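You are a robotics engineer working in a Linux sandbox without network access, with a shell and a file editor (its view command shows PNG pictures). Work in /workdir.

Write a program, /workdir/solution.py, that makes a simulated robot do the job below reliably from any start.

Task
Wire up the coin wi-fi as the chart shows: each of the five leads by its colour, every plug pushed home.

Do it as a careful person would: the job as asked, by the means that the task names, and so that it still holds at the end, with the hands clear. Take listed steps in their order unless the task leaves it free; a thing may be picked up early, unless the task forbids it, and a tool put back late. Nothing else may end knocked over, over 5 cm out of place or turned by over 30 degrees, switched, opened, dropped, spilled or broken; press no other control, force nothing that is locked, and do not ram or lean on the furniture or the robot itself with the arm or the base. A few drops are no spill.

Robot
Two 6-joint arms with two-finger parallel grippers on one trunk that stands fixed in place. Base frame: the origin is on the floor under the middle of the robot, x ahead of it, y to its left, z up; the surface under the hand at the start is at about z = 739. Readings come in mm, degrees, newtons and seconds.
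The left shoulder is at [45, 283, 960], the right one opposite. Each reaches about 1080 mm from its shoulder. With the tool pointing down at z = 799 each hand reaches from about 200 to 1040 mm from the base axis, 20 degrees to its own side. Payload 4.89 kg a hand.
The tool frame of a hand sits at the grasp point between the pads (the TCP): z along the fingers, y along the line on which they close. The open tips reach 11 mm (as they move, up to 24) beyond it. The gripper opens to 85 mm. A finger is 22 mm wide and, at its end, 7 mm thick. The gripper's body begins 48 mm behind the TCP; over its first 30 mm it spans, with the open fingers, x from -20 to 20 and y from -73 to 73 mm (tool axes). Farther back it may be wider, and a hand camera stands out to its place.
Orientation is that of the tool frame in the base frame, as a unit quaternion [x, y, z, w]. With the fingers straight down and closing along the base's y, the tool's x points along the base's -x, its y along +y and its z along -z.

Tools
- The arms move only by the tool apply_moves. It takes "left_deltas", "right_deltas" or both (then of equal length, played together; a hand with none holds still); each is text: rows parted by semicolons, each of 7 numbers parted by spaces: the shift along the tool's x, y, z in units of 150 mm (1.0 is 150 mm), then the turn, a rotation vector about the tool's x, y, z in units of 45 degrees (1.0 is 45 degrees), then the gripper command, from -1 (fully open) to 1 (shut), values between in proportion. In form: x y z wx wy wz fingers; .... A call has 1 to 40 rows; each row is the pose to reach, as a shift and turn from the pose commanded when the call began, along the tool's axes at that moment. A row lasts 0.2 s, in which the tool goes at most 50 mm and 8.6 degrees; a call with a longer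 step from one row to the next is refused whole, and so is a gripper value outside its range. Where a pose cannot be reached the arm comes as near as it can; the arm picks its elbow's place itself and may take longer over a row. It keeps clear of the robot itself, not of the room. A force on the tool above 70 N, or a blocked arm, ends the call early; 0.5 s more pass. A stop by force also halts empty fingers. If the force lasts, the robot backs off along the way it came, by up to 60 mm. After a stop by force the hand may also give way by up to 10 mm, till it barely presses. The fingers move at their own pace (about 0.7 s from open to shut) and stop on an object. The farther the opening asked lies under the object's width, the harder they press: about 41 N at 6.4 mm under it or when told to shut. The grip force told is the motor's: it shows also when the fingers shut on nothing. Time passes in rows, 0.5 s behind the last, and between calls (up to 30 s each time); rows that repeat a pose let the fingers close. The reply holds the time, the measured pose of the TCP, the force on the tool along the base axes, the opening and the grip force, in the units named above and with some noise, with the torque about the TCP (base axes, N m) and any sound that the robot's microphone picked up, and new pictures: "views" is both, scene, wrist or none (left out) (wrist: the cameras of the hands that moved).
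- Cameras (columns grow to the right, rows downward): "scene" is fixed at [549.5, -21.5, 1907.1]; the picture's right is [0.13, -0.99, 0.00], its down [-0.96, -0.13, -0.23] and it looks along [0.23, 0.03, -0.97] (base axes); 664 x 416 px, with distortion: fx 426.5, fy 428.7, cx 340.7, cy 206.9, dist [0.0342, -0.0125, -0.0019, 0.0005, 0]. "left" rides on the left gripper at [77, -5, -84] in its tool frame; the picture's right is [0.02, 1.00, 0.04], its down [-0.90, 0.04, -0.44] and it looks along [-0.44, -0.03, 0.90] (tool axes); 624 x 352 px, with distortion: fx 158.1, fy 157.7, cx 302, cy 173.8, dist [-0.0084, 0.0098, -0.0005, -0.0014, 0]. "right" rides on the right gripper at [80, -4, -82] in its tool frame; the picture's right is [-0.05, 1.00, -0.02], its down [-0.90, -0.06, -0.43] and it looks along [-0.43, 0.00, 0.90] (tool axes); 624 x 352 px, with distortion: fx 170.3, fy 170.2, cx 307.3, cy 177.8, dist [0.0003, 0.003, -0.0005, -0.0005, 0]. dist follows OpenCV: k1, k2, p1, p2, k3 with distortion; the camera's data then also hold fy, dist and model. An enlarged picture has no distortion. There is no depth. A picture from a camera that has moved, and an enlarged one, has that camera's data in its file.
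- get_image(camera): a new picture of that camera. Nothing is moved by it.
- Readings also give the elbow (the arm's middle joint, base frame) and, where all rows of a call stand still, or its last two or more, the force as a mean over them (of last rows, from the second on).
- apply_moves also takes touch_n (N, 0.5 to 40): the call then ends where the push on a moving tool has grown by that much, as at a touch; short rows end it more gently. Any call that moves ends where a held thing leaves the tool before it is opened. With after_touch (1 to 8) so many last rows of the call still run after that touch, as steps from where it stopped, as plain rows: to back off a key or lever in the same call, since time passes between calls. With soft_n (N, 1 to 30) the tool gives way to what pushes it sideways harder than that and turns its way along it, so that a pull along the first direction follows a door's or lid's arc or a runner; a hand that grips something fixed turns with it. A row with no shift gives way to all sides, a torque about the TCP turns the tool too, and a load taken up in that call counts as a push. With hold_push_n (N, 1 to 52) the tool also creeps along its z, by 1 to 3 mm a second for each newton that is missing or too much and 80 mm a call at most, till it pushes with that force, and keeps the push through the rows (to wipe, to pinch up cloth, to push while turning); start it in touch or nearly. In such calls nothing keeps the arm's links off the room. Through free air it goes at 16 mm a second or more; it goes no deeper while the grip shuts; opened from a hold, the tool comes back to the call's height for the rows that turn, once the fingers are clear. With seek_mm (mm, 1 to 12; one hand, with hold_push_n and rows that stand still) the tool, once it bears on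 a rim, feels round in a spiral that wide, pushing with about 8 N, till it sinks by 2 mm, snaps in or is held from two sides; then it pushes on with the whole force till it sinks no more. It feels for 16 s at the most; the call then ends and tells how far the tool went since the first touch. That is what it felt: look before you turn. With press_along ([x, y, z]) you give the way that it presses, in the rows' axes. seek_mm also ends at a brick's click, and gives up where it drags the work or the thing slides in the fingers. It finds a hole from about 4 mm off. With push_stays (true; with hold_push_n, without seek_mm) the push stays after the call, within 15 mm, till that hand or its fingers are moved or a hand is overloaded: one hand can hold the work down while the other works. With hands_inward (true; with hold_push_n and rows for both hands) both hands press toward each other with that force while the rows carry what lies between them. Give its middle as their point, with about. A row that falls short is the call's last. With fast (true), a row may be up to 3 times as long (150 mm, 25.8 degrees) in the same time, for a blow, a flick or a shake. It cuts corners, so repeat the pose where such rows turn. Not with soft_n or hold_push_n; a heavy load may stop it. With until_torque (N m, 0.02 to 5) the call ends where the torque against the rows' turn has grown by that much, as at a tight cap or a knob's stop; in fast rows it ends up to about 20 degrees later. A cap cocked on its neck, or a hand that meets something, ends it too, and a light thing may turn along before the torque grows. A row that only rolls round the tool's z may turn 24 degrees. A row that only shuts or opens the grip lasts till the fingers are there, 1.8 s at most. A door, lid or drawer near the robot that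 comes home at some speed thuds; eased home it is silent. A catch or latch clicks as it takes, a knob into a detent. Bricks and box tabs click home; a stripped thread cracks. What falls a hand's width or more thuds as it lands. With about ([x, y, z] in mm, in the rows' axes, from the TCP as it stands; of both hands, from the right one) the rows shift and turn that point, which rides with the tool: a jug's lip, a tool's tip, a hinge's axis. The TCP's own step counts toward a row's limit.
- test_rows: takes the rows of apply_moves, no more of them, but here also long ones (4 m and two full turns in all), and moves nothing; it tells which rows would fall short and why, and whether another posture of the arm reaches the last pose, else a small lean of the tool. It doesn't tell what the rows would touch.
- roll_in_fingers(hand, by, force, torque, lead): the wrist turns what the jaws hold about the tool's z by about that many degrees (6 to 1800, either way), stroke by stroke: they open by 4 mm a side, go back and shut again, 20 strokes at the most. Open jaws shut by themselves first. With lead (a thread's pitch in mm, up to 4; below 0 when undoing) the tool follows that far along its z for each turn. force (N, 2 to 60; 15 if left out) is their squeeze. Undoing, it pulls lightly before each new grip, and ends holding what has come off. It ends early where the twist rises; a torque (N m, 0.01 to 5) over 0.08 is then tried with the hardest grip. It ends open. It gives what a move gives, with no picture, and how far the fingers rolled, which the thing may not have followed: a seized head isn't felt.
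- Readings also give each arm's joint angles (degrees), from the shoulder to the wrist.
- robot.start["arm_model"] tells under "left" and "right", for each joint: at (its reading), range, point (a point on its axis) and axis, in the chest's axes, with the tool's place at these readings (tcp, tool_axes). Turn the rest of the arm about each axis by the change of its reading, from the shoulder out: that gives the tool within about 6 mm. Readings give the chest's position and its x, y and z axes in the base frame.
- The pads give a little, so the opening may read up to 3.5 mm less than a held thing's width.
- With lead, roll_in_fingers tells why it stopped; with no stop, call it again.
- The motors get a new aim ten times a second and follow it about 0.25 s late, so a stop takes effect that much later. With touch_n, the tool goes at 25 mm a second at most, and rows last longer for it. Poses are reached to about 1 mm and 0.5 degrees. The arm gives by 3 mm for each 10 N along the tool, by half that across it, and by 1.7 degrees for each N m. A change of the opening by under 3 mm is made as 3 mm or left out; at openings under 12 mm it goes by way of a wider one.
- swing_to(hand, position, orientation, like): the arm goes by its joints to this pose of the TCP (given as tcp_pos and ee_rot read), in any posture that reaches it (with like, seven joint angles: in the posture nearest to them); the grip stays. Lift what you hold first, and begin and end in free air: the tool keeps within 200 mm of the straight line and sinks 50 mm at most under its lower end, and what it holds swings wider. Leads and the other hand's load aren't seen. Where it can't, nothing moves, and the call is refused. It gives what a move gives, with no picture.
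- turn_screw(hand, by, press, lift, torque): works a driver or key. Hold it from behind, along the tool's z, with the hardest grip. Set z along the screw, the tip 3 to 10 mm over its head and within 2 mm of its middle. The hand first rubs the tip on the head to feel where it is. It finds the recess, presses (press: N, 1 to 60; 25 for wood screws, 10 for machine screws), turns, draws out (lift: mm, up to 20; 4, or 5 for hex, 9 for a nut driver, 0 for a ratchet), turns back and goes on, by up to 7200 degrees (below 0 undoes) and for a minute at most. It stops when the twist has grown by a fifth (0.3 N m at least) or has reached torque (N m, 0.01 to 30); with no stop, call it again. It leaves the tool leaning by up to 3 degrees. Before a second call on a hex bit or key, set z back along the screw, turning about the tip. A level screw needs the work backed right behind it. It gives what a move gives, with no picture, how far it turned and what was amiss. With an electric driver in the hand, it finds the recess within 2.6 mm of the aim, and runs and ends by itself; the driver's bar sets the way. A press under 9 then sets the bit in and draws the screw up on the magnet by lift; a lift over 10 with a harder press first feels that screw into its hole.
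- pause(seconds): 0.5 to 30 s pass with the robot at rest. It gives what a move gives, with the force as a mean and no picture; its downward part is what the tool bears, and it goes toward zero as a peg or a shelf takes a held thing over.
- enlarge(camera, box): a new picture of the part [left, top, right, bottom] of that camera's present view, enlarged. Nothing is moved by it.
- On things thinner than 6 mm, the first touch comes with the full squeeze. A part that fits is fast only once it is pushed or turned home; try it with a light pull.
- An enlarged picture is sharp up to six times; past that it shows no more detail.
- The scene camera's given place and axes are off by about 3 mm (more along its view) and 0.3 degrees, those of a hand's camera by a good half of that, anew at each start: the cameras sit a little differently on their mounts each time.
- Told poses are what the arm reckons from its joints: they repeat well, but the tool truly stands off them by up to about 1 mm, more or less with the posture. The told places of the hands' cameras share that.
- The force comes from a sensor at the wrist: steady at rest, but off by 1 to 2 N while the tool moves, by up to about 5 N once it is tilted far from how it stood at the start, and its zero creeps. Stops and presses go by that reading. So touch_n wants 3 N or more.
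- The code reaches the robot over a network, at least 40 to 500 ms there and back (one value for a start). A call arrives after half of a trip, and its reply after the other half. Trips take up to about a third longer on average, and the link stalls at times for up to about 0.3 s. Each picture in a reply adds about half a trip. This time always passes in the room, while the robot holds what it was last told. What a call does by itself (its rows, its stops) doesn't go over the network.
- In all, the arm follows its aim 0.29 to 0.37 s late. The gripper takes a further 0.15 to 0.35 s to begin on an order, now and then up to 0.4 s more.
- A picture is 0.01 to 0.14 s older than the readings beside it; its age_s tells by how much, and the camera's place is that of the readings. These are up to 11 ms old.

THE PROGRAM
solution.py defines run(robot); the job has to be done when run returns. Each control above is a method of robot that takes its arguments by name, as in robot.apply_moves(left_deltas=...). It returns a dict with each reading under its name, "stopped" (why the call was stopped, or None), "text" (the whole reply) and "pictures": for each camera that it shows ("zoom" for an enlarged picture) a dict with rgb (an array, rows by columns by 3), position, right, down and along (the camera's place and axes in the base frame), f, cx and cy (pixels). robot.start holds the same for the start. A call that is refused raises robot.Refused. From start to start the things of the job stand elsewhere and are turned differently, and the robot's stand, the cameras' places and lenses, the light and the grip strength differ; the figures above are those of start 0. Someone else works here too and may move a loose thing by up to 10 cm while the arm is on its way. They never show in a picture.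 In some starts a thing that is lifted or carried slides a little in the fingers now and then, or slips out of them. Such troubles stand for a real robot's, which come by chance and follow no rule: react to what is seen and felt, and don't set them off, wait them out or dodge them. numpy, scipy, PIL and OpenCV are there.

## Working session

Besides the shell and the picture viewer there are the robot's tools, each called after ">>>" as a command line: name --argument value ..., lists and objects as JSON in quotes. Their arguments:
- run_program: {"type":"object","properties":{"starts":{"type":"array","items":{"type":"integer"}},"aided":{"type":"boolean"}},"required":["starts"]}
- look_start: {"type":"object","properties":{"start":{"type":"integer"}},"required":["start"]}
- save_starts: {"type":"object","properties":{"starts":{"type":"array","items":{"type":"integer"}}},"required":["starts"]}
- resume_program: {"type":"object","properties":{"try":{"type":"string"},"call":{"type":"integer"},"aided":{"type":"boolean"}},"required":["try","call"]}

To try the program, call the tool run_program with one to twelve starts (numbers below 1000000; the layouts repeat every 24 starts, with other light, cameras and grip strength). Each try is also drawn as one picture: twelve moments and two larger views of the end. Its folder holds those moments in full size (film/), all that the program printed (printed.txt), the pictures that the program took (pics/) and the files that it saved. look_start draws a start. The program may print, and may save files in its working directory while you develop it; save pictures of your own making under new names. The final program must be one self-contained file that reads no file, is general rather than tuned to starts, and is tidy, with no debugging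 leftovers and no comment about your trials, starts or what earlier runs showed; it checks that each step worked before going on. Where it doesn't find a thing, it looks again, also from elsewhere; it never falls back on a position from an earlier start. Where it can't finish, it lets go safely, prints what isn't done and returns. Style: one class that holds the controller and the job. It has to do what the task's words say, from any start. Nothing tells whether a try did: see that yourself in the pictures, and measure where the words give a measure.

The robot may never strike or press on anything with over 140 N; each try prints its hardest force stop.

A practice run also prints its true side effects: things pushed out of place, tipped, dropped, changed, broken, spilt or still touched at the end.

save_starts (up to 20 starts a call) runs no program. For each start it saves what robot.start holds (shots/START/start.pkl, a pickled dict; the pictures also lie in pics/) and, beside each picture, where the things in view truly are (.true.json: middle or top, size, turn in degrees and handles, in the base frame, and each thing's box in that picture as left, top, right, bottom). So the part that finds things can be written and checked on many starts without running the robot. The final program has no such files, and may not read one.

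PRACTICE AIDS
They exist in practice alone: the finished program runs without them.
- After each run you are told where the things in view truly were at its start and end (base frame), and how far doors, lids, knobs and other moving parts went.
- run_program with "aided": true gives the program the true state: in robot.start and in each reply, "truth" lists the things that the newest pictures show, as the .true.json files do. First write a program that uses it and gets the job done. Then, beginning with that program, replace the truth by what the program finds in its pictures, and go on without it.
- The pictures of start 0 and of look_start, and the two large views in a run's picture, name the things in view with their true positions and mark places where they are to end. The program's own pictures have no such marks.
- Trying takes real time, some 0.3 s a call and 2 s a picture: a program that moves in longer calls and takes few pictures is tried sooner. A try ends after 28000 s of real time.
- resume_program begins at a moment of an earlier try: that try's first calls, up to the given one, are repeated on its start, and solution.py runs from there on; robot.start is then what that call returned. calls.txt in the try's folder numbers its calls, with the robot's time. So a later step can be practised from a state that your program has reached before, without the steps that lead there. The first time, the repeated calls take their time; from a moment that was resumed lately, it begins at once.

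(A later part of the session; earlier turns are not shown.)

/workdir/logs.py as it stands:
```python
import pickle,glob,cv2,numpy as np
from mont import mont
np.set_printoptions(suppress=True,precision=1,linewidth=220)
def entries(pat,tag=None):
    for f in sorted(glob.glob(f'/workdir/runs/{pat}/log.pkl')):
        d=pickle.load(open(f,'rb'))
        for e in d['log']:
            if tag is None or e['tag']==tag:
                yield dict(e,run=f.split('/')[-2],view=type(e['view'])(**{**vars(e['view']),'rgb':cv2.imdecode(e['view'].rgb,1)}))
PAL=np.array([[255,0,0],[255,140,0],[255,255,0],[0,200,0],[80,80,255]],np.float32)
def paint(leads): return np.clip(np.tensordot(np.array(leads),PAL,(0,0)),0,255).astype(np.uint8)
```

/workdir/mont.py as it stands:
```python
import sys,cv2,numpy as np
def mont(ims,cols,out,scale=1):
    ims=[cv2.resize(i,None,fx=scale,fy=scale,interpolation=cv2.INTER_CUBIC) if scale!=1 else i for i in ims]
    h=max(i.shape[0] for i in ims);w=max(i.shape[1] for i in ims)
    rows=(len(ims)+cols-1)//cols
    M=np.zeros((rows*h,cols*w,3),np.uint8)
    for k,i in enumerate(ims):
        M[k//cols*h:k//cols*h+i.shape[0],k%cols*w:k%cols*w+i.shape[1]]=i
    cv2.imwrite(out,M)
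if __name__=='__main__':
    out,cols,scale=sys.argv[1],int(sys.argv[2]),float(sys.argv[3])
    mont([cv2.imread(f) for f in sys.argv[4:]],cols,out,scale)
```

```bash
cd /workdir && sed -n 420,725p job.py
```

```text
        """A clear place for a plug that the fingers hold this far behind its front, within its cord's length."""
        plan, own, loops = self.plan, COLOURS.index(plug.colour), self.loops(self.plan)
        taken = np.minimum(plan.leads.sum(0) - plan.leads[own] + 0.2 * ~plan.seen, 1).astype(np.float32)
        anchors = [np.array([-60, y, 6]) for y in CHART[plug.colour] if y in self.plugged]

        def cost(spot):
            held = spot - behind * AHEAD
            way = held - fingers
            swept = clutter(plan, loops, fingers, bearing(way[1::-1]), (0, np.hypot(*way[:2]) + 10), (0.5, 16))
            return (clutter(plan, taken, spot, 0, (-40, 20), (0.5, 24))
                    + 0.3 * clutter(plan, taken, spot, 0, (-60, 30), (24, 40)) + 3 * swept * (fingers[2] < 30)
                    + np.linalg.norm(spot - near) + 0.3 * abs(spot[1] - plug.socket) + 10 * max(-265 - held[0], 0)
                    + sum(20 * max(np.linalg.norm(held - anchor) + behind - CORD + 15, 0) for anchor in anchors)
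                    + 400 * ramp(np.linalg.norm(spot - plug.place), 45, 25))

        return min(grid(np.arange(-200, -55, 12), near[1] + np.arange(-150, 151, 15), [6]).reshape(-1, 3), key=cost)

    def tow_grasps(self, hand, plug, plan):
        """The places on a plug's rear and its cord where the fingers can take it, the clearest first."""
        kind, ahead = KIND[plug.colour], turn(plug.yaw)[:, 0]
        places = [(behind, plug.place - behind * ahead, plug.yaw, kind.width) for behind in (22, 33)]
        places += [(44 + 5 * k, point, yaw, 5.0) for k, (point, yaw) in enumerate(trace_cord(plan, plug, 160))][1:-3]
        leads, own, loops = plan.leads.sum(0), plan.leads[COLOURS.index(plug.colour)], self.loops(self.plan)
        grasps = []
        for behind, point, heading, width in places:
            heading = (heading + 180) % 360 - 180
            flip = 180 * np.sign(heading) * (abs(heading) > 105)
            area = (clutter(plan, leads, point, heading, (-14, 15), (width / 2 + 3, width / 2 + 17))
                    + clutter(plan, leads - own, point, heading, (-14, 15), (0.5, width / 2 + 3))
                    + 0.3 * clutter(self.plan, loops, point, heading, (-65, 0), (0.5, 16)))
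            for tilt in (0, 12):
                position, axes = grasp_pose(point, heading - flip, tilt)
                room = clearance(position, axes, width + 14, self.obstacles())
                if room > 4 and self.reach(hand, position, axes) > 12:
                    grasps.append(Record(cost=area + 0.25 * behind + tilt, behind=behind, point=point,
                                         heading=heading, flip=flip, tilt=tilt, opening=width + 14))
                    break
        return sorted(grasps, key=lambda grasp: grasp.cost)

    def tow(self, hand, plug, plan):
        """Draws a plug that can't be taken where it lies to a clear place, by its rear or by its cord."""
        grasps = self.tow_grasps(hand, plug, plan)
        if not grasps:
            return False
        grasp = grasps[2 * max(self.failures(plug) - 1, 0) % len(grasps)]
        yaw, last_yaw = grasp.heading - grasp.flip, -grasp.flip / 2
        gap = self.pinch(hand, *grasp_pose(grasp.point, yaw, grasp.tilt), grasp.opening)
        caught = gap is not None and gap > 1.5
        if caught:
            self.tows[plug.colour] += 1
            spot = self.free_spot(plug, grasp.point, grasp.behind, plug.place - 65 * turn(plug.yaw)[:, 0])
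            out, end = grasp.point - 25 * turn(grasp.heading)[:, 0] * (not grasp.flip), spot - grasp.behind * AHEAD
            for point, heading, height in ((out, yaw, 8), (end + 20 * AHEAD, last_yaw, 12), (end, last_yaw, 5)):
                start = self.pose(hand)[0]
                position, axes = grasp_pose(point, heading, grasp.tilt)
                if not self.go(hand, position + height * UP, axes, step=5, touch_n=5):
                    back = (start - self.pose(hand)[0]) * [1, 1, 0]
                    self.shift(hand, back * min(1, 20 / (np.linalg.norm(back) + 1)), step=5, touch_n=8)
                    break
        self.leave_lying(hand)
        return caught

    def put_down(self, hand, plug, held):
        """Lays the held plug on a clear place of the top."""
        position, axes = self.pose(hand)
        spot = self.free_spot(plug, position, 39, (position + axes @ held.front) * [1, 1, 0] - 90 * AHEAD)
        axes = tool_axes(0, held.tilt)
        position = spot - axes @ held.front
        self.go(hand, position + 65 * UP, axes, step=10, touch_n=8)
        self.shift(hand, (position[2] - 4 - self.pose(hand)[0][2]) * UP, step=3, touch_n=4)
        self.leave_lying(hand)

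    def holds(self, hand, colour):
        return abs(self.state[hand + "_grip_width"] - KIND[colour].width) < 1.5

    def true_up(self, hand, error):
        """Corrects the place of a hand's camera, and all that it measured, across the fingers."""
        origin, frame = self.frames[hand]
        self.frames[hand] = origin - error * frame[:, 1], frame
        self.cameras[hand].eye = self.cameras[hand].eye - error * LEFT

    def check_hold(self, hand, plug, held):
        """Shows the held plug to the camera; gives the hold, or None if it won't do. A yellow plug is shown in
        front of the black unit, since it looks like wood where it mirrors the others."""
        stop = np.array([-85, np.clip(plug.socket, 150, 200) if plug.colour == "yellow" else plug.socket, 72])
        if not (self.go(hand, stop - tool_axes() @ held.front, tool_axes(), step=10, touch_n=8, rest=1)
                and self.holds(hand, plug.colour)):
            return None
        view, mount = self.zoom(hand, stop - 18 * AHEAD, 0.16), self.cameras[hand]
        view.eye, view.axes = mount.eye, mount.axes
        seen = fit_held(view, plug.colour, held)
        if seen.score < 0.3:
            return held
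        if seen.score > 0.5:
            self.true_up(hand, 0.7 * seen.front[1])
            seen.front[1] *= 0.3
        home = self.home_pose(plug.socket, seen)
        return seen if clearance(*home, 22, WALLS) > 0 and self.reach(hand, *home) > 3 else None

    def ease_off(self, hand):
        """Gives way to the force on the tool."""
        self.shift(hand, self.force(hand) * [0.3, 0.15, 0.15], step=3.0)

    def front(self, hand, held):
        """Where the front of the held plug's body should be."""
        position, axes = self.pose(hand)
        return position + axes @ held.front

    def gap(self, hand, held):
        return -self.front(hand, held)[0]

    def push(self, hand, held, rim=np.inf, patience=8):
        """Pushes a plug, harder step by step, till it snaps home, slides in the fingers or shows that it is stuck
        on the socket's rim, at that gap. The socket leads the hand at first. Later the hand keeps to that line,
        as the arm sags under the push, and once it pushes hard it rocks the plug, for so many steps."""
        line, hard = self.front(hand, held), 0
        for _ in range(14 + patience):
            force, front = self.force(hand), self.front(hand, held)
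            push = -force[0]
            hard += push > 24
            if self.snapped or front[0] > 4 or (push > 12 and -front[0] > rim) or hard > patience:
                break
            line = front if push < 8 else line
            rocking = np.array([0, 1.2 * np.sin(hard - 1.5), 0.6 + 1.5 * np.cos(hard - 1.5)]) * (hard > 0)
            steer = np.clip(line + rocking - front, -2, 2) * [0, 1, 1] + force * [0, 0.15, 0.25 if hard else 0.15]
            self.shift(hand, min(2.5 if push < 20 else 1.6, (50 - push) / 3) * AHEAD + steer, step=1.0)
        if self.snapped:
            self.shift(hand, np.clip((30 + self.force(hand)[0]) / 3, 1.5, 3.5) * AHEAD, step=1.0)
        self.ease_off(hand)

    def in_socket(self, hand):
        """Whether the held plug's nose is held from both sides."""
        forces = []
        for by in (2, -4, 2):
            self.shift(hand, by * LEFT, step=2)
            forces.append(self.force(hand)[1])
        return forces[1] - forces[0] > 7

    def feel_for_socket(self, hand, held, nose, search):
        axes = tool_axes(0, held.tilt)
        self.play(hand, np.zeros((3, 6)), hold_push_n=9, seek_mm=search, press_along=list(axes[0]),
                  about=list(held.front + nose * axes[0]))
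        self.aim[hand] = self.measured(hand)

    def resists_pull(self, hand):
        """Draws the held plug back lightly; tells whether it sticks in its socket."""
        self.shift(hand, -4 * AHEAD, step=1.0)
        sticks = self.force(hand)[0] > 5
        self.ease_off(hand)
        return sticks

    def regrip(self, hand, socket, held, gap, opening):
        """Sets the fingers anew round a plug that stands in its socket; tells whether they got there."""
        position, axes = self.home_pose(socket, held)
        self.grip(hand, KIND[SOCKETS[socket]].width + 12)
        there = self.go(hand, position - gap * AHEAD, axes, step=5, touch_n=5, rest=1)
        if there:
            self.shift(hand, position - gap * AHEAD - self.pose(hand)[0])
            self.grip(hand, opening)
        return there

    def shove(self, hand, socket, tilt):
        """Pushes a tight plug by its shoulders, with the cord loose between the fingers."""
        kind = KIND[SOCKETS[socket]]
        behind = Record(front=[-11, 0, FINGER - 2] + kind.length * tool_axes(0, tilt)[0], tilt=tilt)
        if self.regrip(hand, socket, behind, kind.nose - 1.5, 7):
            self.push(hand, behind)
            if not self.snapped:
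                self.push(hand, behind)

    def push_home(self, hand, plug, held, search):
        """Feels the held plug into its socket and pushes it home; takes it back and tells so if that fails."""
        nose = KIND[plug.colour].nose
        home, axes = self.home_pose(plug.socket, held)
        before = home - (nose + 5) * AHEAD
        self.snapped = False
        if (self.go(hand, before + [-10, 0, 22], axes, step=10, touch_n=10)
                and self.go(hand, before, axes, step=5, touch_n=8, rest=1) and self.holds(hand, plug.colour)):
            self.shift(hand, before - self.pose(hand)[0])
            self.shift(hand, home - before, step=1.0, touch_n=3.5)
            rim = max(self.gap(hand, held) - 1.5, nose - 4)
            self.push(hand, held, rim)
            if not self.snapped and self.gap(hand, held) > rim - 1 and not self.in_socket(hand):
                self.feel_for_socket(hand, held, nose, search)
                self.push(hand, held, rim)
            if not self.snapped and self.gap(hand, held) > rim - 1 and self.in_socket(hand):
                self.push(hand, held)
            if not self.snapped and self.resists_pull(hand):
                self.shove(hand, plug.socket, held.tilt)
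                if not self.snapped:
                    self.regrip(hand, plug.socket, held, 3, 0)
        if not self.snapped:
            self.shift(hand, -20 * AHEAD, step=3, touch_n=35)
        return self.snapped

    def plug_in(self, hand, plug, tilt):
        """Lifts the gripped plug and plugs it in. If two tries fail it is laid down again."""
        position, axes = self.pose(hand)
        taken = Record(front=(plug.place - position) @ axes * [1, 0, 1], tilt=tilt)
        self.go(hand, position - 70 * axes[:, 2], axes, step=10, touch_n=8)
        for search, believable in ((4, np.inf), (7, 8)):
            seen = self.check_hold(hand, plug, taken)
            if seen is None:
                break
            held = seen if abs(seen.tilt - tilt) < believable else taken
            if self.push_home(hand, plug, held, search):
                self.plugged[plug.socket] = hand, held
                self.let_go(hand)
                return True
            self.missed.append((hand, plug.socket))
        if self.state[hand + "_grip_width"] > 1.5:
            self.put_down(hand, plug, taken)
        else:
            self.let_go(hand)
        return False

    def fetch(self, plug):
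        """Takes one loose plug to its socket, or at least to a place where it can be taken. A hand that keeps
        missing a socket leaves it to the other."""
        def ease(hand):
            grasp, reach = self.plug_grasp(hand, plug), self.reach(hand, plug.place, tool_axes())
            if grasp is None:
                return False, reach
            misses = self.missed.count((hand, plug.socket))
            return True, min(grasp.spare, 150) - 4 * grasp.tilt + 0.01 * reach - 45 * misses

        hand = max(SIDE, key=ease)
        plug, plan = self.look_closely(hand, plug)
        if plug is None:
            return False
        grasp, width = self.plug_grasp(hand, plug), KIND[plug.colour].width
        openings = [width + more for more in (18, 14, 10)
                    if in_the_way(plan, plug, width + more).sum() < 15 + 15 * self.tows[plug.colour] ** 2]
        if grasp is None or not openings or self.failures(plug) % 3 == 2:
            return self.tow(hand, plug, plan)
        if self.pinch(hand, grasp.position, grasp.axes, openings[0]) is None or not self.holds(hand, plug.colour):
            self.leave_lying(hand)
            return False
        return self.plug_in(hand, plug, grasp.tilt)

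    def press_on(self, socket):
        """Pushes a socket's plug home once more; False if the fingers find no plug there."""
        hand, held = self.plugged[socket]
        position, axes = self.home_pose(socket, held)
        self.park(OTHER[hand])
        self.go(hand, position - 130 * axes[:, 2], axes)
        self.snapped = False
        if self.regrip(hand, socket, held, 5, 0) and self.holds(hand, SOCKETS[socket]):
            self.push(hand, Record(front=held.front + 2 * axes[0], tilt=held.tilt), patience=1)
        there = self.state[hand + "_grip_width"] > 6
        self.let_go(hand)
        return there

    def inspect_plugs(self):
        """The sockets whose plug is missing or stands out farther than its neighbours."""
        doubtful = []
        for group in np.array_split(sorted(SOCKETS), 3)[::1 if "left" in self.parked else -1]:
            spot = np.array([-30, group.mean(), SOCKET_Z])
            view = self.look_at(self.hand_for(spot), spot, 340, 10, 0.5, off_axis=5)
            gaps = np.full(len(group), 30.0)
            if view is not None:
                segment(read_colours(view, ()), self.tints)
                gaps = np.array([gap_shown(view, socket) for socket in group])
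            doubtful += group[gaps > min(np.median(gaps) + 1.8, 5)].tolist()
        return doubtful

    def wire(self):
        """Plugs in lead after lead till all ten plugs are seen or felt to be home."""
        for hand in SIDE:
            self.park(hand)
        if not self.locate_row():
            return
        misses = 0
        for _ in range(60):
            plugs = self.survey(misses // 2 % 3)
            plug = next_plug(self.plan, plugs, self.plugged) if plugs else None
            if plug and self.fetch(plug):
                misses = 0
            else:
                misses += 1
                self.setbacks += [(plug.colour, plug.place)] if plug else []
            if len(self.plugged) == len(SOCKETS):
                for socket in self.inspect_plugs():
                    if not self.press_on(socket):
                        del self.plugged[socket]
            if len(self.plugged) == len(SOCKETS) or misses > 11:
                break

    def finish(self):
        """Lets go, takes the hands clear and tells what isn't done."""
        for hand in SIDE:
            if self.opening[hand] == 0:
                self.let_go(hand)
            self.park(hand)
        for socket, colour in SOCKETS.items():
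            if socket not in self.plugged:
                print(f"Not done: the {colour} lead is not plugged into the {unit_of(socket)} unit.")


def run(robot):
    wiring = Wiring(robot)
    try:
        wiring.wire()
    except robot.Refused as refusal:
        print(f"Stopped, as the robot refused a call: {refusal}")
    wiring.finish()
```

```bash
cd /workdir && head -c 1500 runs/039_start4034/calls.txt; echo; grep -nE "hold_push|snap|pop" runs/039_start4034/calls.txt | cut -c1-260 | head -120; cat build.py; cat replay.py
```

```text
1 2.4 s apply_moves
2 5.0 s apply_moves
3 5.1 s get_image
4 9.1 s apply_moves
5 9.2 s enlarge
6 11.5 s apply_moves
7 11.6 s enlarge
8 13.9 s apply_moves
9 14.0 s enlarge
10 16.5 s apply_moves
11 20.9 s apply_moves
12 24.7 s apply_moves
13 24.9 s enlarge
14 26.9 s apply_moves
15 27.1 s enlarge
16 29.3 s apply_moves
17 29.5 s enlarge
18 31.9 s apply_moves
19 36.1 s apply_moves
20 40.1 s apply_moves
21 40.2 s enlarge
22 43.1 s apply_moves
23 43.2 s enlarge
24 47.3 s apply_moves
25 50.8 s apply_moves
26 50.9 s enlarge
27 54.3 s apply_moves
28 54.5 s enlarge
29 57.4 s apply_moves
30 59.8 s apply_moves
31 63.2 s apply_moves
32 66.7 s apply_moves
33 67.7 s apply_moves
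34 69.3 s apply_moves
35 72.9 s apply_moves
36 75.8 s apply_moves
37 76.0 s enlarge
38 79.4 s apply_moves
39 81.4 s apply_moves
40 82.4 s apply_moves
41 85.1 s apply_moves
42 86.5 s apply_moves
43 87.9 s apply_moves
44 89.3 s apply_moves
45 90.7 s apply_moves
46 92.1 s apply_moves
47 93.3 s apply_moves
48 94.5 s apply_moves
49 95.7 s apply_moves
50 97.1 s apply_moves
51 98.7 s apply_moves
52 100.5 s apply_moves
53 106.2 s apply_moves
54 109.0 s apply_moves
55 109.1 s enlarge
56 112.0 s apply_moves
57 112.1 s enlarge
58 116.0 s apply_moves
59 119.4 s apply_moves
60 119.5 s enlarge
61 122.2 s apply_moves
62 122.3 s enlarge
63 125.0 s apply_moves
64 126.6 s apply_moves
65 130.1 s apply_moves
66 132.6 s apply_moves
67 133.6 s apply_moves
68 135.0 s apply_moves
69 137.2 s apply_moves
70 139.2 s apply_moves
71 141.0 s apply_
import sys
s=open('/workdir/vis.py').read()+'\n\n'+open('/workdir/job.py').read()
open('/workdir/full.py','w').write(s)
if 'final' not in sys.argv: s+=open('/workdir/dev.py').read()
open('/workdir/solution.py','w').write(s)
import json,glob,os,cv2,numpy as np,pickle
from full import *
from mont import mont
from logs import paint
np.set_printoptions(suppress=True,precision=1,linewidth=220)
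def pic(f):
    d=json.load(open(f[:-4]+'.json'))
    d={k:(np.array(v) if isinstance(v,list) else v) for k,v in d.items()}
    d['rgb']=cv2.imread(f)[...,::-1].copy()
    return d
def files(run):
    return sorted(glob.glob(f'/workdir/runs/{run}/pics/*_zoom.png'),key=lambda f:int(os.path.basename(f).split('_')[0]))
def num(f): return int(os.path.basename(f).split('_')[0])
def frame(run):
    c=f'/tmp/frame_{run}.pkl'
    if os.path.exists(c): return pickle.load(open(c,'rb'))
    pose,s=find_row(make_view(pic(sorted(glob.glob(f'/workdir/runs/{run}/pics/00?_scene.png'))[1])),740.)
    o,A=np.r_[pose[:2],740.],turn(pose[2])
    V=[make_view(pic(f),o,A) for f in files(run)[:6]]
    fit=fit_sockets([V[:3],V[3:]])
    r=o+A@fit.shifts.mean(0),turn(pose[2]+fit.yaw)
    pickle.dump(r,open(c,'wb'))
    return r
def view(run,n):
    o,A=frame(run)
    v=make_view(pic(f'/workdir/runs/{run}/pics/{n:03d}_zoom.png'),o,A)
    return v
def kind(v):
    z=v.eye[2]
    return 'scene' if z>800 else 'held' if z<210 else 'close' if z<345 and v.f[0]<600 else 'top'
if __name__=='__main__':
    import sys
    run=sys.argv[1]
    o,A=frame(run);print(o,np.degrees(np.arctan2(A[1,0],A[0,0])))
    s=''
    for f in files(run)[6:]:
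        v=view(run,num(f));k=kind(v)
        c=on_level(v,[312,176],6. if k!='held' else 72.)
        s+= f' {num(f)}{k[0]}' if k in('top','scene') else f' {num(f)}{k[0].upper()}({c[0]:.0f},{c[1]:.0f})'
    print(s)
```

```bash
cd /workdir && python replay.py 039_start4034; cat dev.py; cat mont.py; ls runs/039_start4034/pics | tail -5
```

```text
[864.  -88.9 733.8] 0.3091459642048623
 26t 28t 32t 35C(-121,132) 47H(-102,173) 70t 73t 77t 79C(-109,-205) 98t 100t 104t 108C(-132,73) 119H(-104,2) 135t 137t 141t 144C(-174,-98) 154H(-104,-48) 171t 173t 177t 179C(-187,325) 189H(-102,198) 207t 209t 213t 216C(-144,402) 226H(-102,223) 241t 243t 247t 250C(-113,397) 260H(-102,359) 275t 277t 280t 283C(-163,194) 299t 301t 304t 306C(-207,232) 316H(-102,148) 332t 334t 337t 339C(-121,-100) 355t 357t 361t 364C(-176,-119) 380t 382t 385t 388C(-204,-72) 404t 406t 409t 412C(-179,-113) 428t 430t 433t 437C(-224,-88) 446H(-104,-128) 464t 466t 469t 472C(-178,-171) 488t 490t 493t 496C(-253,-166) 506H(-104,-178) 522t 524t 527t 530C(-141,-39) 551t 553t 557t 559C(-171,-20) 568H(-101,123) 597s 598s 599s 600s 601s 602s 603s 604s 606t 608t 611t 613t 616C(-80,-95) 628t 630t 633t 635t 638C(-82,-92) 650t 652t 655t 658C(-141,-28) 670t 672t 675t 678C(-147,-108) 691s 692s 693s 694s 695s 696s 697s 698s 700t 702t 705t 707t 710C(-80,-91) 725t 727t 730t 733C(-143,-31) 745t 747t 750t 754C(-142,-27) 769t 771t 774t 777C(-142,-27) 793t 795t 798t 801C(-143,-40) 816t 818t 821t 824C(-143,-37) 826t 828t 832t 835C(-148,-112) 847s 848s 849s 850s 851s 852s 853s 854s 856t 858t 861t 863t 866C(-82,-92) 879t 881t 884t 886t 889C(-82,-92) 900t 902t 905t 908C(-150,-112) 925t 927t 930t 933C(-134,-38) 935t 937t 940t 943C(-122,-19) 955s 956s 957s 958s 959s 960s 961s 962s 964t 966t 969t 971t 975C(-87,-110) 987t 989t 992t 994t 997C(-87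,-108) 1011t 1013t 1016t 1019C(-140,60) 1036t 1038t 1041t 1044C(-116,-27) 1056t 1058t 1061t 1064C(-136,-108) 1081t 1083t 1086t 1089C(-129,61) 1104t 1106t 1109t 1112C(-123,-20) 1128t 1130t 1133t 1136C(-138,-108) 1154t 1156t 1159t 1162C(-97,-3) 1172t 1174t 1178t 1181C(-117,48) 1183s 1184s 1185s 1186s 1187s 1188s 1189s 1190s 1192t 1194t 1197t 1199t 1202C(-112,53) 1204t 1206t 1209t 1211t 1214C(-100,-5) 1224t 1226t 1229t 1232C(-114,48) 1234t 1236t 1239t 1243C(-105,-129) 1245s 1246s 1247s 1248s 1249s 1250s 1251s 1252s


# ---- development logging ----
import pickle, time, traceback, inspect
_LOG = []
_F = open("log.txt", "w")
def _say(*a):
    print(*a, file=_F, flush=True)
def _fmt(v):
    if isinstance(v, Record):
        return "{" + " ".join(f"{k}={_fmt(x)}" for k, x in vars(v).items() if k not in ("axes", "rgb", "cells", "leads", "seen", "offset", "top", "light")) + "}" if not hasattr(v, "cells") and not hasattr(v, "rgb") else "<v>"
    if isinstance(v, np.ndarray):
        return str(np.round(v, 1).tolist()) if v.size <= 5 else "M"
    if isinstance(v, (float, np.floating)):
        return f"{v:.2f}"
    if isinstance(v, (list, tuple)):
        return "[" + ", ".join(_fmt(x) for x in v) + "]"
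    return str(v)
class _Tap:
    def __init__(s, r):
        s.r, s.start, s.Refused, s.n, s.last = r, r.start, r.Refused, 0, None
    def __getattr__(s, name):
        def call(**k):
            s.n += 1
            s.last = getattr(s.r, name)(**k)
            return s.last
        return call
class _Dev(Wiring):
    depth = 0
    def truth(self, who):
        T = self.robot.last.get("truth") or []
        T = T["things"] if isinstance(T, dict) else T
        o, A = self.frames[who]
        yaw = np.degrees(np.arctan2(A[1, 0], A[0, 0]))
        return [dict(colour=t["name"].split()[0], centre=(np.array(t["centre"]) - o) @ A, yaw=(t["yaw"] + 90 - yaw + 180) % 360 - 180, tilt=t["tilt"], z=t["foot_top_z"]) for t in T if "plug" in t["name"]]
    def zoom(self, name, point, scale):
        v = super().zoom(name, point, scale)
        stack = [f.function for f in inspect.stack(0) if f.function not in ("zoom", "wrapped", "look_at", "<listcomp>", "top_views")]
        fr = [f for f in inspect.stack(0) if f.function in ("check_hold", "look_closely")]
        extra = {k: Record(**vars(x)) for k, x in fr[0].frame.f_locals.items() if k in ("plug", "held")} if fr else {}
        _LOG.append(dict(tag=stack[0], name=name, call=self.robot.n, view=Record(**vars(v)), truth=self.truth(name), point=point, plugged=set(self.plugged), tints=self.tints,
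                         pose=None if name == "scene" else self.pose(name), mount=None if name == "scene" else Record(**{**vars(self.cameras[name]), "rgb": None}), **extra))
        _say("  " * self.depth + f"#{self.robot.n} zoom {name} {stack[0]}")
        return v
    def play(self, hand, rows, **o):
        ok = super().play(hand, rows, **o)
        r = self.state
        p, A = self.pose(hand)
        e = Rotation.from_matrix(A @ np.diag([-1., 1, -1])).as_euler("ZYX", degrees=True) * [1, -1, 1]
        _say("  " * self.depth + f"#{self.robot.n} {hand[0]} t={r['t']:.0f} p={_fmt(p)} ypr={_fmt(e)} F={_fmt(self.force(hand))} w={r[hand + '_grip_width']}", r.get("heard") or "", (r["stopped"] or "")[:110].replace("stopped in ", "").replace("the force on the tool changed by as much as was asked", "TOUCH").split(";")[0], "SEEK" if "seek_mm" in o else "")
        return ok
def _wrap(name):
    f = getattr(Wiring, name)
    def wrapped(self, *a, **k):
        _say("  " * self.depth + f"> {name} {_fmt(a)} {k or ''}")
        self.depth += 1
        try:
            r = f(self, *a, **k)
        finally:
            self.depth -= 1
        _say("  " * self.depth + f"< {name} {_fmt(r) if name != 'survey' else ' '.join(f'{p.colour[0]}{p.socket}({p.place[0]:.0f},{p.place[1]:.0f},{p.yaw:.0f},{p.score:.2f})' for p in r)}")
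        return r
    setattr(_Dev, name, wrapped)
for _n in "locate_row survey look_closely pinch tow put_down check_hold push_home fetch inspect_plugs free_spot topple press_on resists_pull shove regrip in_socket withdraw".split():
    if hasattr(Wiring, _n):
        _wrap(_n)
_lh = gap_shown
def gap_shown(view, socket):
    r = _lh(view, socket)
    _say(f"    home? {socket} {r:.1f}, True")
    return r
def run(robot):
    w = _Dev(_Tap(robot))
    try:
        w.wire()
        w.finish()
    except Exception:
        _say(traceback.format_exc()); print(traceback.format_exc()[-300:])
    finally:
        _say("frames", {k: (v[0].round(1).tolist(), round(float(np.degrees(np.arctan2(v[1][1, 0], v[1][0, 0]))), 2)) for k, v in w.frames.items()})
        for e in _LOG:
            e["view"].rgb = cv2.imencode(".jpg", e["view"].rgb, [cv2.IMWRITE_JPEG_QUALITY, 97, cv2.IMWRITE_JPEG_SAMPLING_FACTOR, cv2.IMWRITE_JPEG_SAMPLING_FACTOR_444])[1]
        pickle.dump(dict(log=_LOG, frames=w.frames), open("log.pkl", "wb"))
        print("plugged", len(w.plugged), "setbacks", len(w.setbacks))
import sys,cv2,numpy as np
def mont(ims,cols,out,scale=1):
    ims=[cv2.resize(i,None,fx=scale,fy=scale,interpolation=cv2.INTER_CUBIC) if scale!=1 else i for i in ims]
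    h=max(i.shape[0] for i in ims);w=max(i.shape[1] for i in ims)
    rows=(len(ims)+cols-1)//cols
    M=np.zeros((rows*h,cols*w,3),np.uint8)
    for k,i in enumerate(ims):
        M[k//cols*h:k//cols*h+i.shape[0],k%cols*w:k%cols*w+i.shape[1]]=i
    cv2.imwrite(out,M)
if __name__=='__main__':
    out,cols,scale=sys.argv[1],int(sys.argv[2]),float(sys.argv[3])
    mont([cv2.imread(f) for f in sys.argv[4:]],cols,out,scale)
992_zoom.png
994_zoom.json
994_zoom.png
997_zoom.json
997_zoom.png
```

```bash
cd /workdir && P=runs/039_start4034/pics && python mont.py /tmp/m.png 2 1 $P/559_zoom.png $P/568_zoom.png $P/598_zoom.png $P/611_zoom.png $P/616_zoom.png $P/658_zoom.png && sed -n 535,580p runs/039_start4034/calls.txt | tr '\n' ';' ; cp solution.py final_v2.py; python build.py
```

```text
535 1151.8 s apply_moves;536 1155.4 s apply_moves;537 1156.8 s apply_moves;538 1161.1 s apply_moves;539 1164.9 s apply_moves;540 1165.0 s enlarge;541 1165.2 s enlarge;542 1165.4 s enlarge;543 1165.6 s enlarge;544 1166.4 s enlarge;545 1166.6 s enlarge;546 1166.8 s enlarge;547 1167.0 s enlarge;548 1170.3 s apply_moves;549 1170.4 s enlarge;550 1173.1 s apply_moves;551 1173.3 s enlarge;552 1176.3 s apply_moves;553 1179.7 s apply_moves;554 1179.9 s enlarge;555 1182.6 s apply_moves;556 1182.7 s enlarge;557 1185.5 s apply_moves;558 1189.5 s apply_moves;559 1189.6 s enlarge;560 1191.7 s apply_moves;561 1193.1 s apply_moves;562 1196.5 s apply_moves;563 1199.4 s apply_moves;564 1201.1 s apply_moves;565 1202.7 s apply_moves;566 1204.1 s apply_moves;567 1205.9 s apply_moves;568 1212.7 s apply_moves;569 1215.5 s apply_moves;570 1215.7 s enlarge;571 1218.3 s apply_moves;572 1218.5 s enlarge;573 1221.6 s apply_moves;574 1225.0 s apply_moves;575 1225.1 s enlarge;576 1227.8 s apply_moves;577 1227.9 s enlarge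;578 1230.6 s apply_moves;579 1234.6 s apply_moves;580 1234.7 s enlarge;
```

View /tmp/m.png

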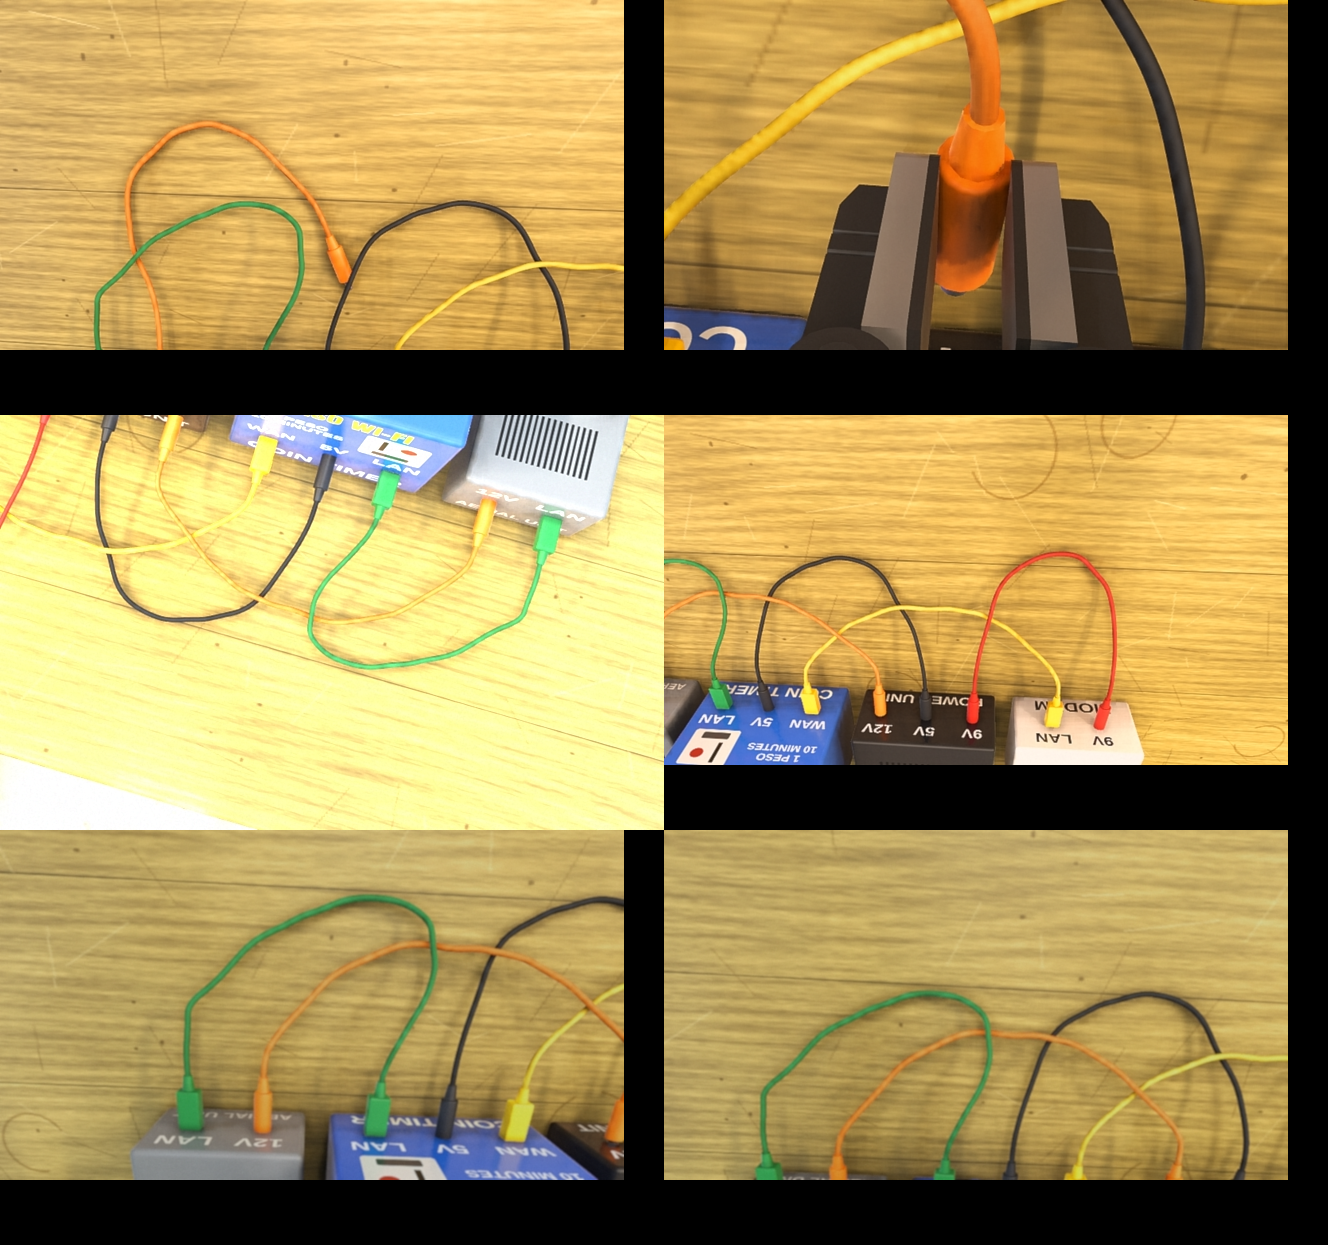

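>>> run_program --starts '[4034,4028,4026]'

```text
start 4034: the program ran to its end; ended at 1203 s after 556 calls; force stops 0; side effects: none; picture: runs/040_start4034/film.png
truly, at the start (base frame, mm): red lead middle [708.0, 379.0, 737.0]; red plug middle [830.0, 404.0, 740.0], turned -99.0 degrees; red plug middle [779.0, 291.0, 740.0], turned -112.0 degrees; yellow lead middle [625.0, 188.0, 737.0]; yellow plug middle [739.0, 220.0, 740.0], turned -106.0 degrees; yellow plug middle [708.0, 95.0, 740.0], turned -117.0 degrees; black lead middle [698.0, 14.0, 737.0]; black plug middle [808.0, 35.0, 740.0], turned -100.0 degrees; black plug middle [791.0, -33.0, 740.0], turned -93.0 degrees; orange lead middle [701.0, -161.0, 737.0]; orange plug middle [791.0, -155.0, 740.0], turned -126.0 degrees; orange plug middle [803.0, -217.0, 740.0], turned -113.0 degrees; green lead middle [689.0, -259.0, 738.0]; green plug middle [752.0, -166.0, 740.0], turned -68.0 degrees; green plug middle [812.0, -264.0, 740.0], turned -57.0 degrees
truly, at the end (base frame, mm): red lead middle [751.0, 203.0, 757.0]; red plug middle [849.0, 271.0, 779.0], turned -90.0 degrees; red plug middle [849.0, 136.0, 778.0], turned -90.0 degrees; yellow lead middle [773.0, 91.0, 764.0]; yellow plug middle [851.0, 221.0, 779.0], turned -90.0 degrees; yellow plug middle [852.0, -39.0, 779.0], turned -90.0 degrees; black lead middle [757.0, -1.0, 755.0]; black plug middle [850.0, 86.0, 778.0], turned -89.0 degrees; black plug middle [851.0, -89.0, 778.0], turned -90.0 degrees; orange lead middle [772.0, -93.0, 765.0]; orange plug middle [850.0, 36.0, 778.0], turned -90.0 degrees; orange plug middle [852.0, -219.0, 779.0], turned -90.0 degrees; green lead middle [758.0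, -182.0, 762.0]; green plug middle [852.0, -139.0, 779.0], turned -91.0 degrees; green plug middle [854.0, -269.0, 779.0], turned -90.0 degrees
plugged 10 setbacks 1

start 4028: the program ran to its end; ended at 900 s after 414 calls; force stops 0; side effects: none; picture: runs/040_start4028/film.png
truly, at the start (base frame, mm): red lead middle [643.0, 310.0, 741.0]; red plug middle [730.0, 325.0, 744.0], turned -120.0 degrees; red plug middle [750.0, 243.0, 744.0], turned -104.0 degrees; yellow lead middle [645.0, 80.0, 741.0]; yellow plug middle [757.0, 124.0, 744.0], turned -118.0 degrees; yellow plug middle [731.0, 9.0, 744.0], turned -82.0 degrees; black lead middle [720.0, -109.0, 741.0]; black plug middle [798.0, -62.0, 744.0], turned -91.0 degrees; black plug middle [842.0, -125.0, 744.0], turned -80.0 degrees; orange lead middle [741.0, -128.0, 744.0]; orange plug middle [830.0, -53.0, 745.0], turned -94.0 degrees; orange plug middle [850.0, -170.0, 744.0], turned -72.0 degrees; green lead middle [805.0, -382.0, 741.0]; green plug middle [850.0, -273.0, 744.0], turned -53.0 degrees; green plug middle [935.0, -383.0, 744.0], turned -71.0 degrees
truly, at the end (base frame, mm): red lead middle [750.0, 167.0, 760.0]; red plug middle [836.0, 248.0, 782.0], turned -83.0 degrees; red plug middle [856.0, 114.0, 783.0], turned -82.0 degrees; yellow lead middle [788.0, 57.0, 765.0]; yellow plug middle [845.0, 198.0, 783.0], turned -81.0 degrees; yellow plug middle [883.0, -59.0, 783.0], turned -82.0 degrees; black lead middle [784.0, -36.0, 761.0]; black plug middle [863.0, 65.0, 782.0], turned -82.0 degrees; black plug middle [889.0, -108.0, 783.0], turned -82.0 degrees; orange lead middle [813.0, -124.0, 767.0]; orange plug middle [871.0, 15.0, 783.0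], turned -82.0 degrees; orange plug middle [908.0, -237.0, 783.0], turned -82.0 degrees; green lead middle [809.0, -237.0, 761.0]; green plug middle [898.0, -158.0, 783.0], turned -82.0 degrees; green plug middle [917.0, -286.0, 783.0], turned -82.0 degrees
plugged 10 setbacks 0

start 4026: the program ran to its end; ended at 952 s after 477 calls; force stops 0; side effects: none; picture: runs/040_start4026/film.png
truly, at the start (base frame, mm): red lead middle [815.0, 36.0, 742.0]; red plug middle [951.0, 30.0, 745.0], turned -105.0 degrees; red plug middle [859.0, -37.0, 745.0], turned -92.0 degrees; yellow lead middle [622.0, -178.0, 742.0]; yellow plug middle [732.0, -159.0, 745.0], turned -105.0 degrees; yellow plug middle [714.0, -251.0, 745.0], turned -105.0 degrees; black lead middle [684.0, -334.0, 742.0]; black plug middle [814.0, -290.0, 745.0], turned -89.0 degrees; black plug middle [730.0, -455.0, 745.0], turned -137.0 degrees; orange lead middle [607.0, -453.0, 743.0]; orange plug middle [687.0, -375.0, 746.0], turned -88.0 degrees; orange plug middle [723.0, -530.0, 745.0], turned -97.0 degrees; green lead middle [538.0, -410.0, 743.0]; green plug middle [665.0, -440.0, 746.0], turned -125.0 degrees; green plug middle [551.0, -529.0, 745.0], turned -146.0 degrees
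truly, at the end (base frame, mm): red lead middle [776.0, -82.0, 762.0]; red plug middle [886.0, -43.0, 784.0], turned -104.0 degrees; red plug middle [853.0, -174.0, 785.0], turned -104.0 degrees; yellow lead middle [768.0, -198.0, 770.0]; yellow plug middle [875.0, -92.0, 784.0], turned -103.0 degrees; yellow plug middle [813.0, -344.0, 785.0], turned -104.0 degrees; black lead middle [730.0, -287.0, 761.0]; black plug middle [841.0, -222.0, 784.0], turned -104.0 degrees; black plug middle [799.0, -392.0, 784.0], turned -104.0 degrees; orange lead middle [727.0, -371.0, 769.0]; orange plug middle [829.0, -271.0, 784.0], turned -103.0 degrees; orange plug middle [768.0, -518.0, 784.0], turned -105.0 degrees; green lead middle [677.0, -481.0, 763.0]; green plug middle [789.0, -441.0, 784.0], turned -104.0 degrees; green plug middle [758.0, -567.0, 784.0], turned -104.0 degrees
plugged 10 setbacks 2
```

```bash
cd /workdir && awk 'NR>=505 && NR<=540{printf "%s %.1f %s; ", $1, $2-p, $4} {p=$2}' runs/039_start4034/calls.txt; echo; ls runs/040_start4034; for s in 4034 4026; do echo == $s; grep -nE "^ *[<>] (fetch|push_home|shove|regrip|resists_pull|check_hold|press_on|inspect)|home\?" runs/040_start$s/log.txt | cut -c1-170 | grep -vE "> check_hold|> push_home" | tail -70; done
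```

```text
505 1.4 apply_moves; 506 3.4 apply_moves; 507 2.7 apply_moves; 508 1.0 apply_moves; 509 1.7 apply_moves; 510 3.6 apply_moves; 511 6.5 apply_moves; 512 0.1 enlarge; 513 3.2 apply_moves; 514 2.0 apply_moves; 515 1.1 apply_moves; 516 2.5 apply_moves; 517 1.3 apply_moves; 518 1.5 apply_moves; 519 1.2 apply_moves; 520 1.2 apply_moves; 521 1.2 apply_moves; 522 1.2 apply_moves; 523 17.4 apply_moves; 524 1.6 apply_moves; 525 1.4 apply_moves; 526 1.4 apply_moves; 527 1.4 apply_moves; 528 1.4 apply_moves; 529 1.5 apply_moves; 530 1.4 apply_moves; 531 1.4 apply_moves; 532 1.5 apply_moves; 533 1.6 apply_moves; 534 1.0 apply_moves; 535 2.2 apply_moves; 536 3.6 apply_moves; 537 1.4 apply_moves; 538 4.3 apply_moves; 539 3.8 apply_moves; 540 0.1 enlarge; 
calls.txt
film
film.png
log.pkl
log.txt
pics
printed.txt
solution.py
== 4034
142:  < check_hold {front=[-15.5, -0.1, 25.1] tilt=18.40 score=0.80}
157:  < push_home True
162:< fetch True
174:> fetch [{colour=black place=[-58.2, 48.8, 6.0] yaw=-15.00 score=0.90 socket=0 doubt=0.00}] 
200:< fetch True
212:> fetch [{colour=red place=[-67.8, 372.5, 6.0] yaw=-22.50 score=0.94 socket=225 doubt=0.00}] 
229:  < check_hold {front=[-14.9, -0.0, 25.6] tilt=18.02 score=0.79}
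242:  < push_home True
247:< fetch True
259:> fetch [{colour=red place=[-55.9, 454.1, 6.0] yaw=45.00 score=0.94 socket=360 doubt=0.00}] 
279:  < check_hold {front=[-15.7, -0.0, 25.0] tilt=18.77 score=0.74}
291:  < push_home True
296:< fetch True
308:> fetch [{colour=black place=[-120.7, 37.8, 6.0] yaw=-37.50 score=0.85 socket=0 doubt=0.00}] 
325:  < check_hold {front=[-16.1, 2.2, 30.6] tilt=26.15 score=0.49}
338:  < push_home True
343:< fetch True
355:> fetch [{colour=green place=[-102.6, -71.1, 6.0] yaw=22.50 score=0.92 socket=-50 doubt=0.00}] 
375:  < check_hold {front=[-14.9, 0.6, 31.0] tilt=25.02 score=0.70}
388:  < push_home True
393:< fetch True
405:> fetch [{colour=yellow place=[-105.9, 149.0, 6.0] yaw=-37.50 score=0.76 socket=50 doubt=0.00}] 
434:< fetch True
446:> fetch [{colour=yellow place=[-173.0, 163.4, 6.0] yaw=-60.00 score=0.87 socket=50 doubt=0.00}] 
463:  < check_hold {front=[-13.5, 0.0, 28.1] tilt=25.02 score=0.79}
476:  < push_home True
481:< fetch True
493:> fetch [{colour=orange place=[-51.3, -133.0, 6.0] yaw=-22.50 score=0.78 socket=-130 doubt=0.00}] 
519:< fetch True
531:> fetch [{colour=orange place=[-103.2, -143.2, 6.0] yaw=-15.00 score=0.69 socket=-130 doubt=0.00}] 
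560:< fetch True
572:> fetch [{colour=orange place=[-125.4, -87.4, 6.0] yaw=-7.50 score=0.74 socket=-130 doubt=0.00}] 
601:< fetch True
613:> fetch [{colour=orange place=[-92.4, -127.9, 6.0] yaw=-7.50 score=0.74 socket=-130 doubt=0.00}] 
642:< fetch True
654:> fetch [{colour=orange place=[-146.7, -104.2, 6.0] yaw=-15.00 score=0.62 socket=-130 doubt=0.00}] 
674:  < check_hold {front=[-18.9, 0.3, 26.7] tilt=18.77 score=0.71}
689:  < push_home True
694:< fetch True
706:> fetch [{colour=green place=[-183.5, -220.6, 6.0] yaw=-60.00 score=0.88 socket=-180 doubt=0.00}] 
726:  < check_hold {front=[-16.7, 0.1, 27.3] tilt=18.77 score=0.73}
739:  < push_home True
744:< fetch True
756:> fetch [{colour=orange place=[-69.8, -54.0, 6.0] yaw=0.00 score=0.75 socket=125 doubt=0.00}] 
775:  < check_hold None
792:< fetch False
804:> fetch [{colour=orange place=[-103.2, 16.1, 6.0] yaw=30.00 score=0.87 socket=125 doubt=0.00}] 
821:  < check_hold {front=[-16.4, -0.0, 24.8] tilt=19.15 score=0.65}
834:  < push_home True
839:< fetch True
840:> inspect_plugs [] 
843:    home? 225 -0.5, True
844:    home? 310 2.0, True
845:    home? 360 -0.2, True
848:    home? 50 2.8, True
849:    home? 125 0.8, True
850:    home? 175 -0.0, True
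856:    home? -180 1.2, True
857:    home? -130 1.2, True
858:    home? -50 1.5, True
859:    home? 0 1.5, True
860:< inspect_plugs [310, 50]
861:> press_on [310] 
866:  > regrip [left, 310, {front=[-15.5, -0.1, 25.1] tilt=18.40 score=0.80}, 5, 0] 
871:  < regrip True
882:< press_on True
883:> press_on [50] 
885:  > regrip [left, 50, {front=[-13.5, 0.0, 28.1] tilt=25.02 score=0.79}, 5, 0] 
890:  < regrip True
900:< press_on True
== 4026
38:> fetch [{colour=red place=[-23.4, 360.4, 6.0] yaw=7.50 score=0.89 socket=225 doubt=0.00}] 
58:  < check_hold {front=[-17.0, -0.3, 29.3] tilt=19.15 score=0.72}
75:  < push_home True
80:< fetch True
92:> fetch [{colour=red place=[3.3, 425.6, 6.0] yaw=30.00 score=0.93 socket=360 doubt=0.00}] 
118:< fetch True
130:> fetch [{colour=black place=[-55.2, -85.1, 6.0] yaw=-30.00 score=0.89 socket=0 doubt=0.00}] 
147:  < check_hold {front=[-15.2, -0.1, 32.5] tilt=25.40 score=0.56}
161:  < push_home True
166:< fetch True
178:> fetch [{colour=black place=[-14.4, 102.4, 6.0] yaw=7.50 score=0.93 socket=175 doubt=0.00}] 
198:  < check_hold {front=[-16.8, 0.2, 29.3] tilt=18.77 score=0.42}
211:  < push_home True
216:< fetch True
228:> fetch [{colour=red place=[-60.7, 418.2, 6.0] yaw=37.50 score=0.90 socket=360 doubt=0.00}] 
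248:  < check_hold {front=[-17.1, -0.0, 29.0] tilt=19.15 score=0.68}
261:  < push_home True
266:< fetch True
278:> fetch [{colour=green place=[-123.6, -83.4, 6.0] yaw=-22.50 score=0.94 socket=-50 doubt=0.00}] 
307:< fetch True
319:> fetch [{colour=orange place=[-42.8, -154.5, 6.0] yaw=0.00 score=0.91 socket=-130 doubt=0.00}] 
339:  < check_hold {front=[-16.3, 0.0, 29.3] tilt=18.77 score=0.67}
353:  < push_home True
358:< fetch True
370:> fetch [{colour=green place=[-107.5, -46.5, 6.0] yaw=0.00 score=0.94 socket=-50 doubt=0.00}] 
399:< fetch True
411:> fetch [{colour=green place=[-202.1, 61.8, 6.0] yaw=7.50 score=0.91 socket=-50 doubt=0.00}] 
431:  < check_hold {front=[-15.7, -0.0, 31.9] tilt=26.15 score=0.75}
445:  < push_home True
450:< fetch True
462:> fetch [{colour=green place=[-223.2, -189.4, 6.0] yaw=-82.50 score=0.94 socket=-180 doubt=0.00}] 
482:  < check_hold {front=[-15.1, -0.0, 29.7] tilt=18.77 score=0.76}
496:  < push_home True
501:< fetch True
513:> fetch [{colour=yellow place=[-125.5, 208.5, 6.0] yaw=0.00 score=0.97 socket=310 doubt=0.00}] 
533:  < check_hold {front=[-16.5, 0.0, 29.1] tilt=19.15 score=0.81}
547:  < push_home True
552:< fetch True
564:> fetch [{colour=orange place=[-115.9, 70.1, 6.0] yaw=45.00 score=0.94 socket=125 doubt=0.00}] 
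584:< fetch False
596:> fetch [{colour=orange place=[-115.9, 70.1, 6.0] yaw=45.00 score=0.94 socket=125 doubt=0.00}] 
616:< fetch False
626:> fetch [{colour=orange place=[-112.9, 74.6, 6.0] yaw=45.00 score=0.95 socket=125 doubt=2.00}] 
652:< fetch True
664:> fetch [{colour=yellow place=[-107.0, 89.4, 6.0] yaw=-52.50 score=0.95 socket=50 doubt=0.00}] 
684:  < check_hold {front=[-15.4, -0.0, 32.8] tilt=25.40 score=0.81}
697:  < push_home True
702:< fetch True
714:> fetch [{colour=orange place=[-172.8, -36.5, 6.0] yaw=22.50 score=0.97 socket=125 doubt=0.00}] 
734:  < check_hold {front=[-17.3, 0.0, 28.8] tilt=19.15 score=0.70}
748:  < push_home True
753:< fetch True
754:> inspect_plugs [] 
757:    home? -180 2.8, True
758:    home? -130 2.2, True
759:    home? -50 2.8, True
760:    home? 0 2.0, True
763:    home? 50 2.8, True
764:    home? 125 2.0, True
765:    home? 175 1.5, True
768:    home? 225 1.0, True
769:    home? 310 2.0, True
770:    home? 360 1.8, True
771:< inspect_plugs []
```

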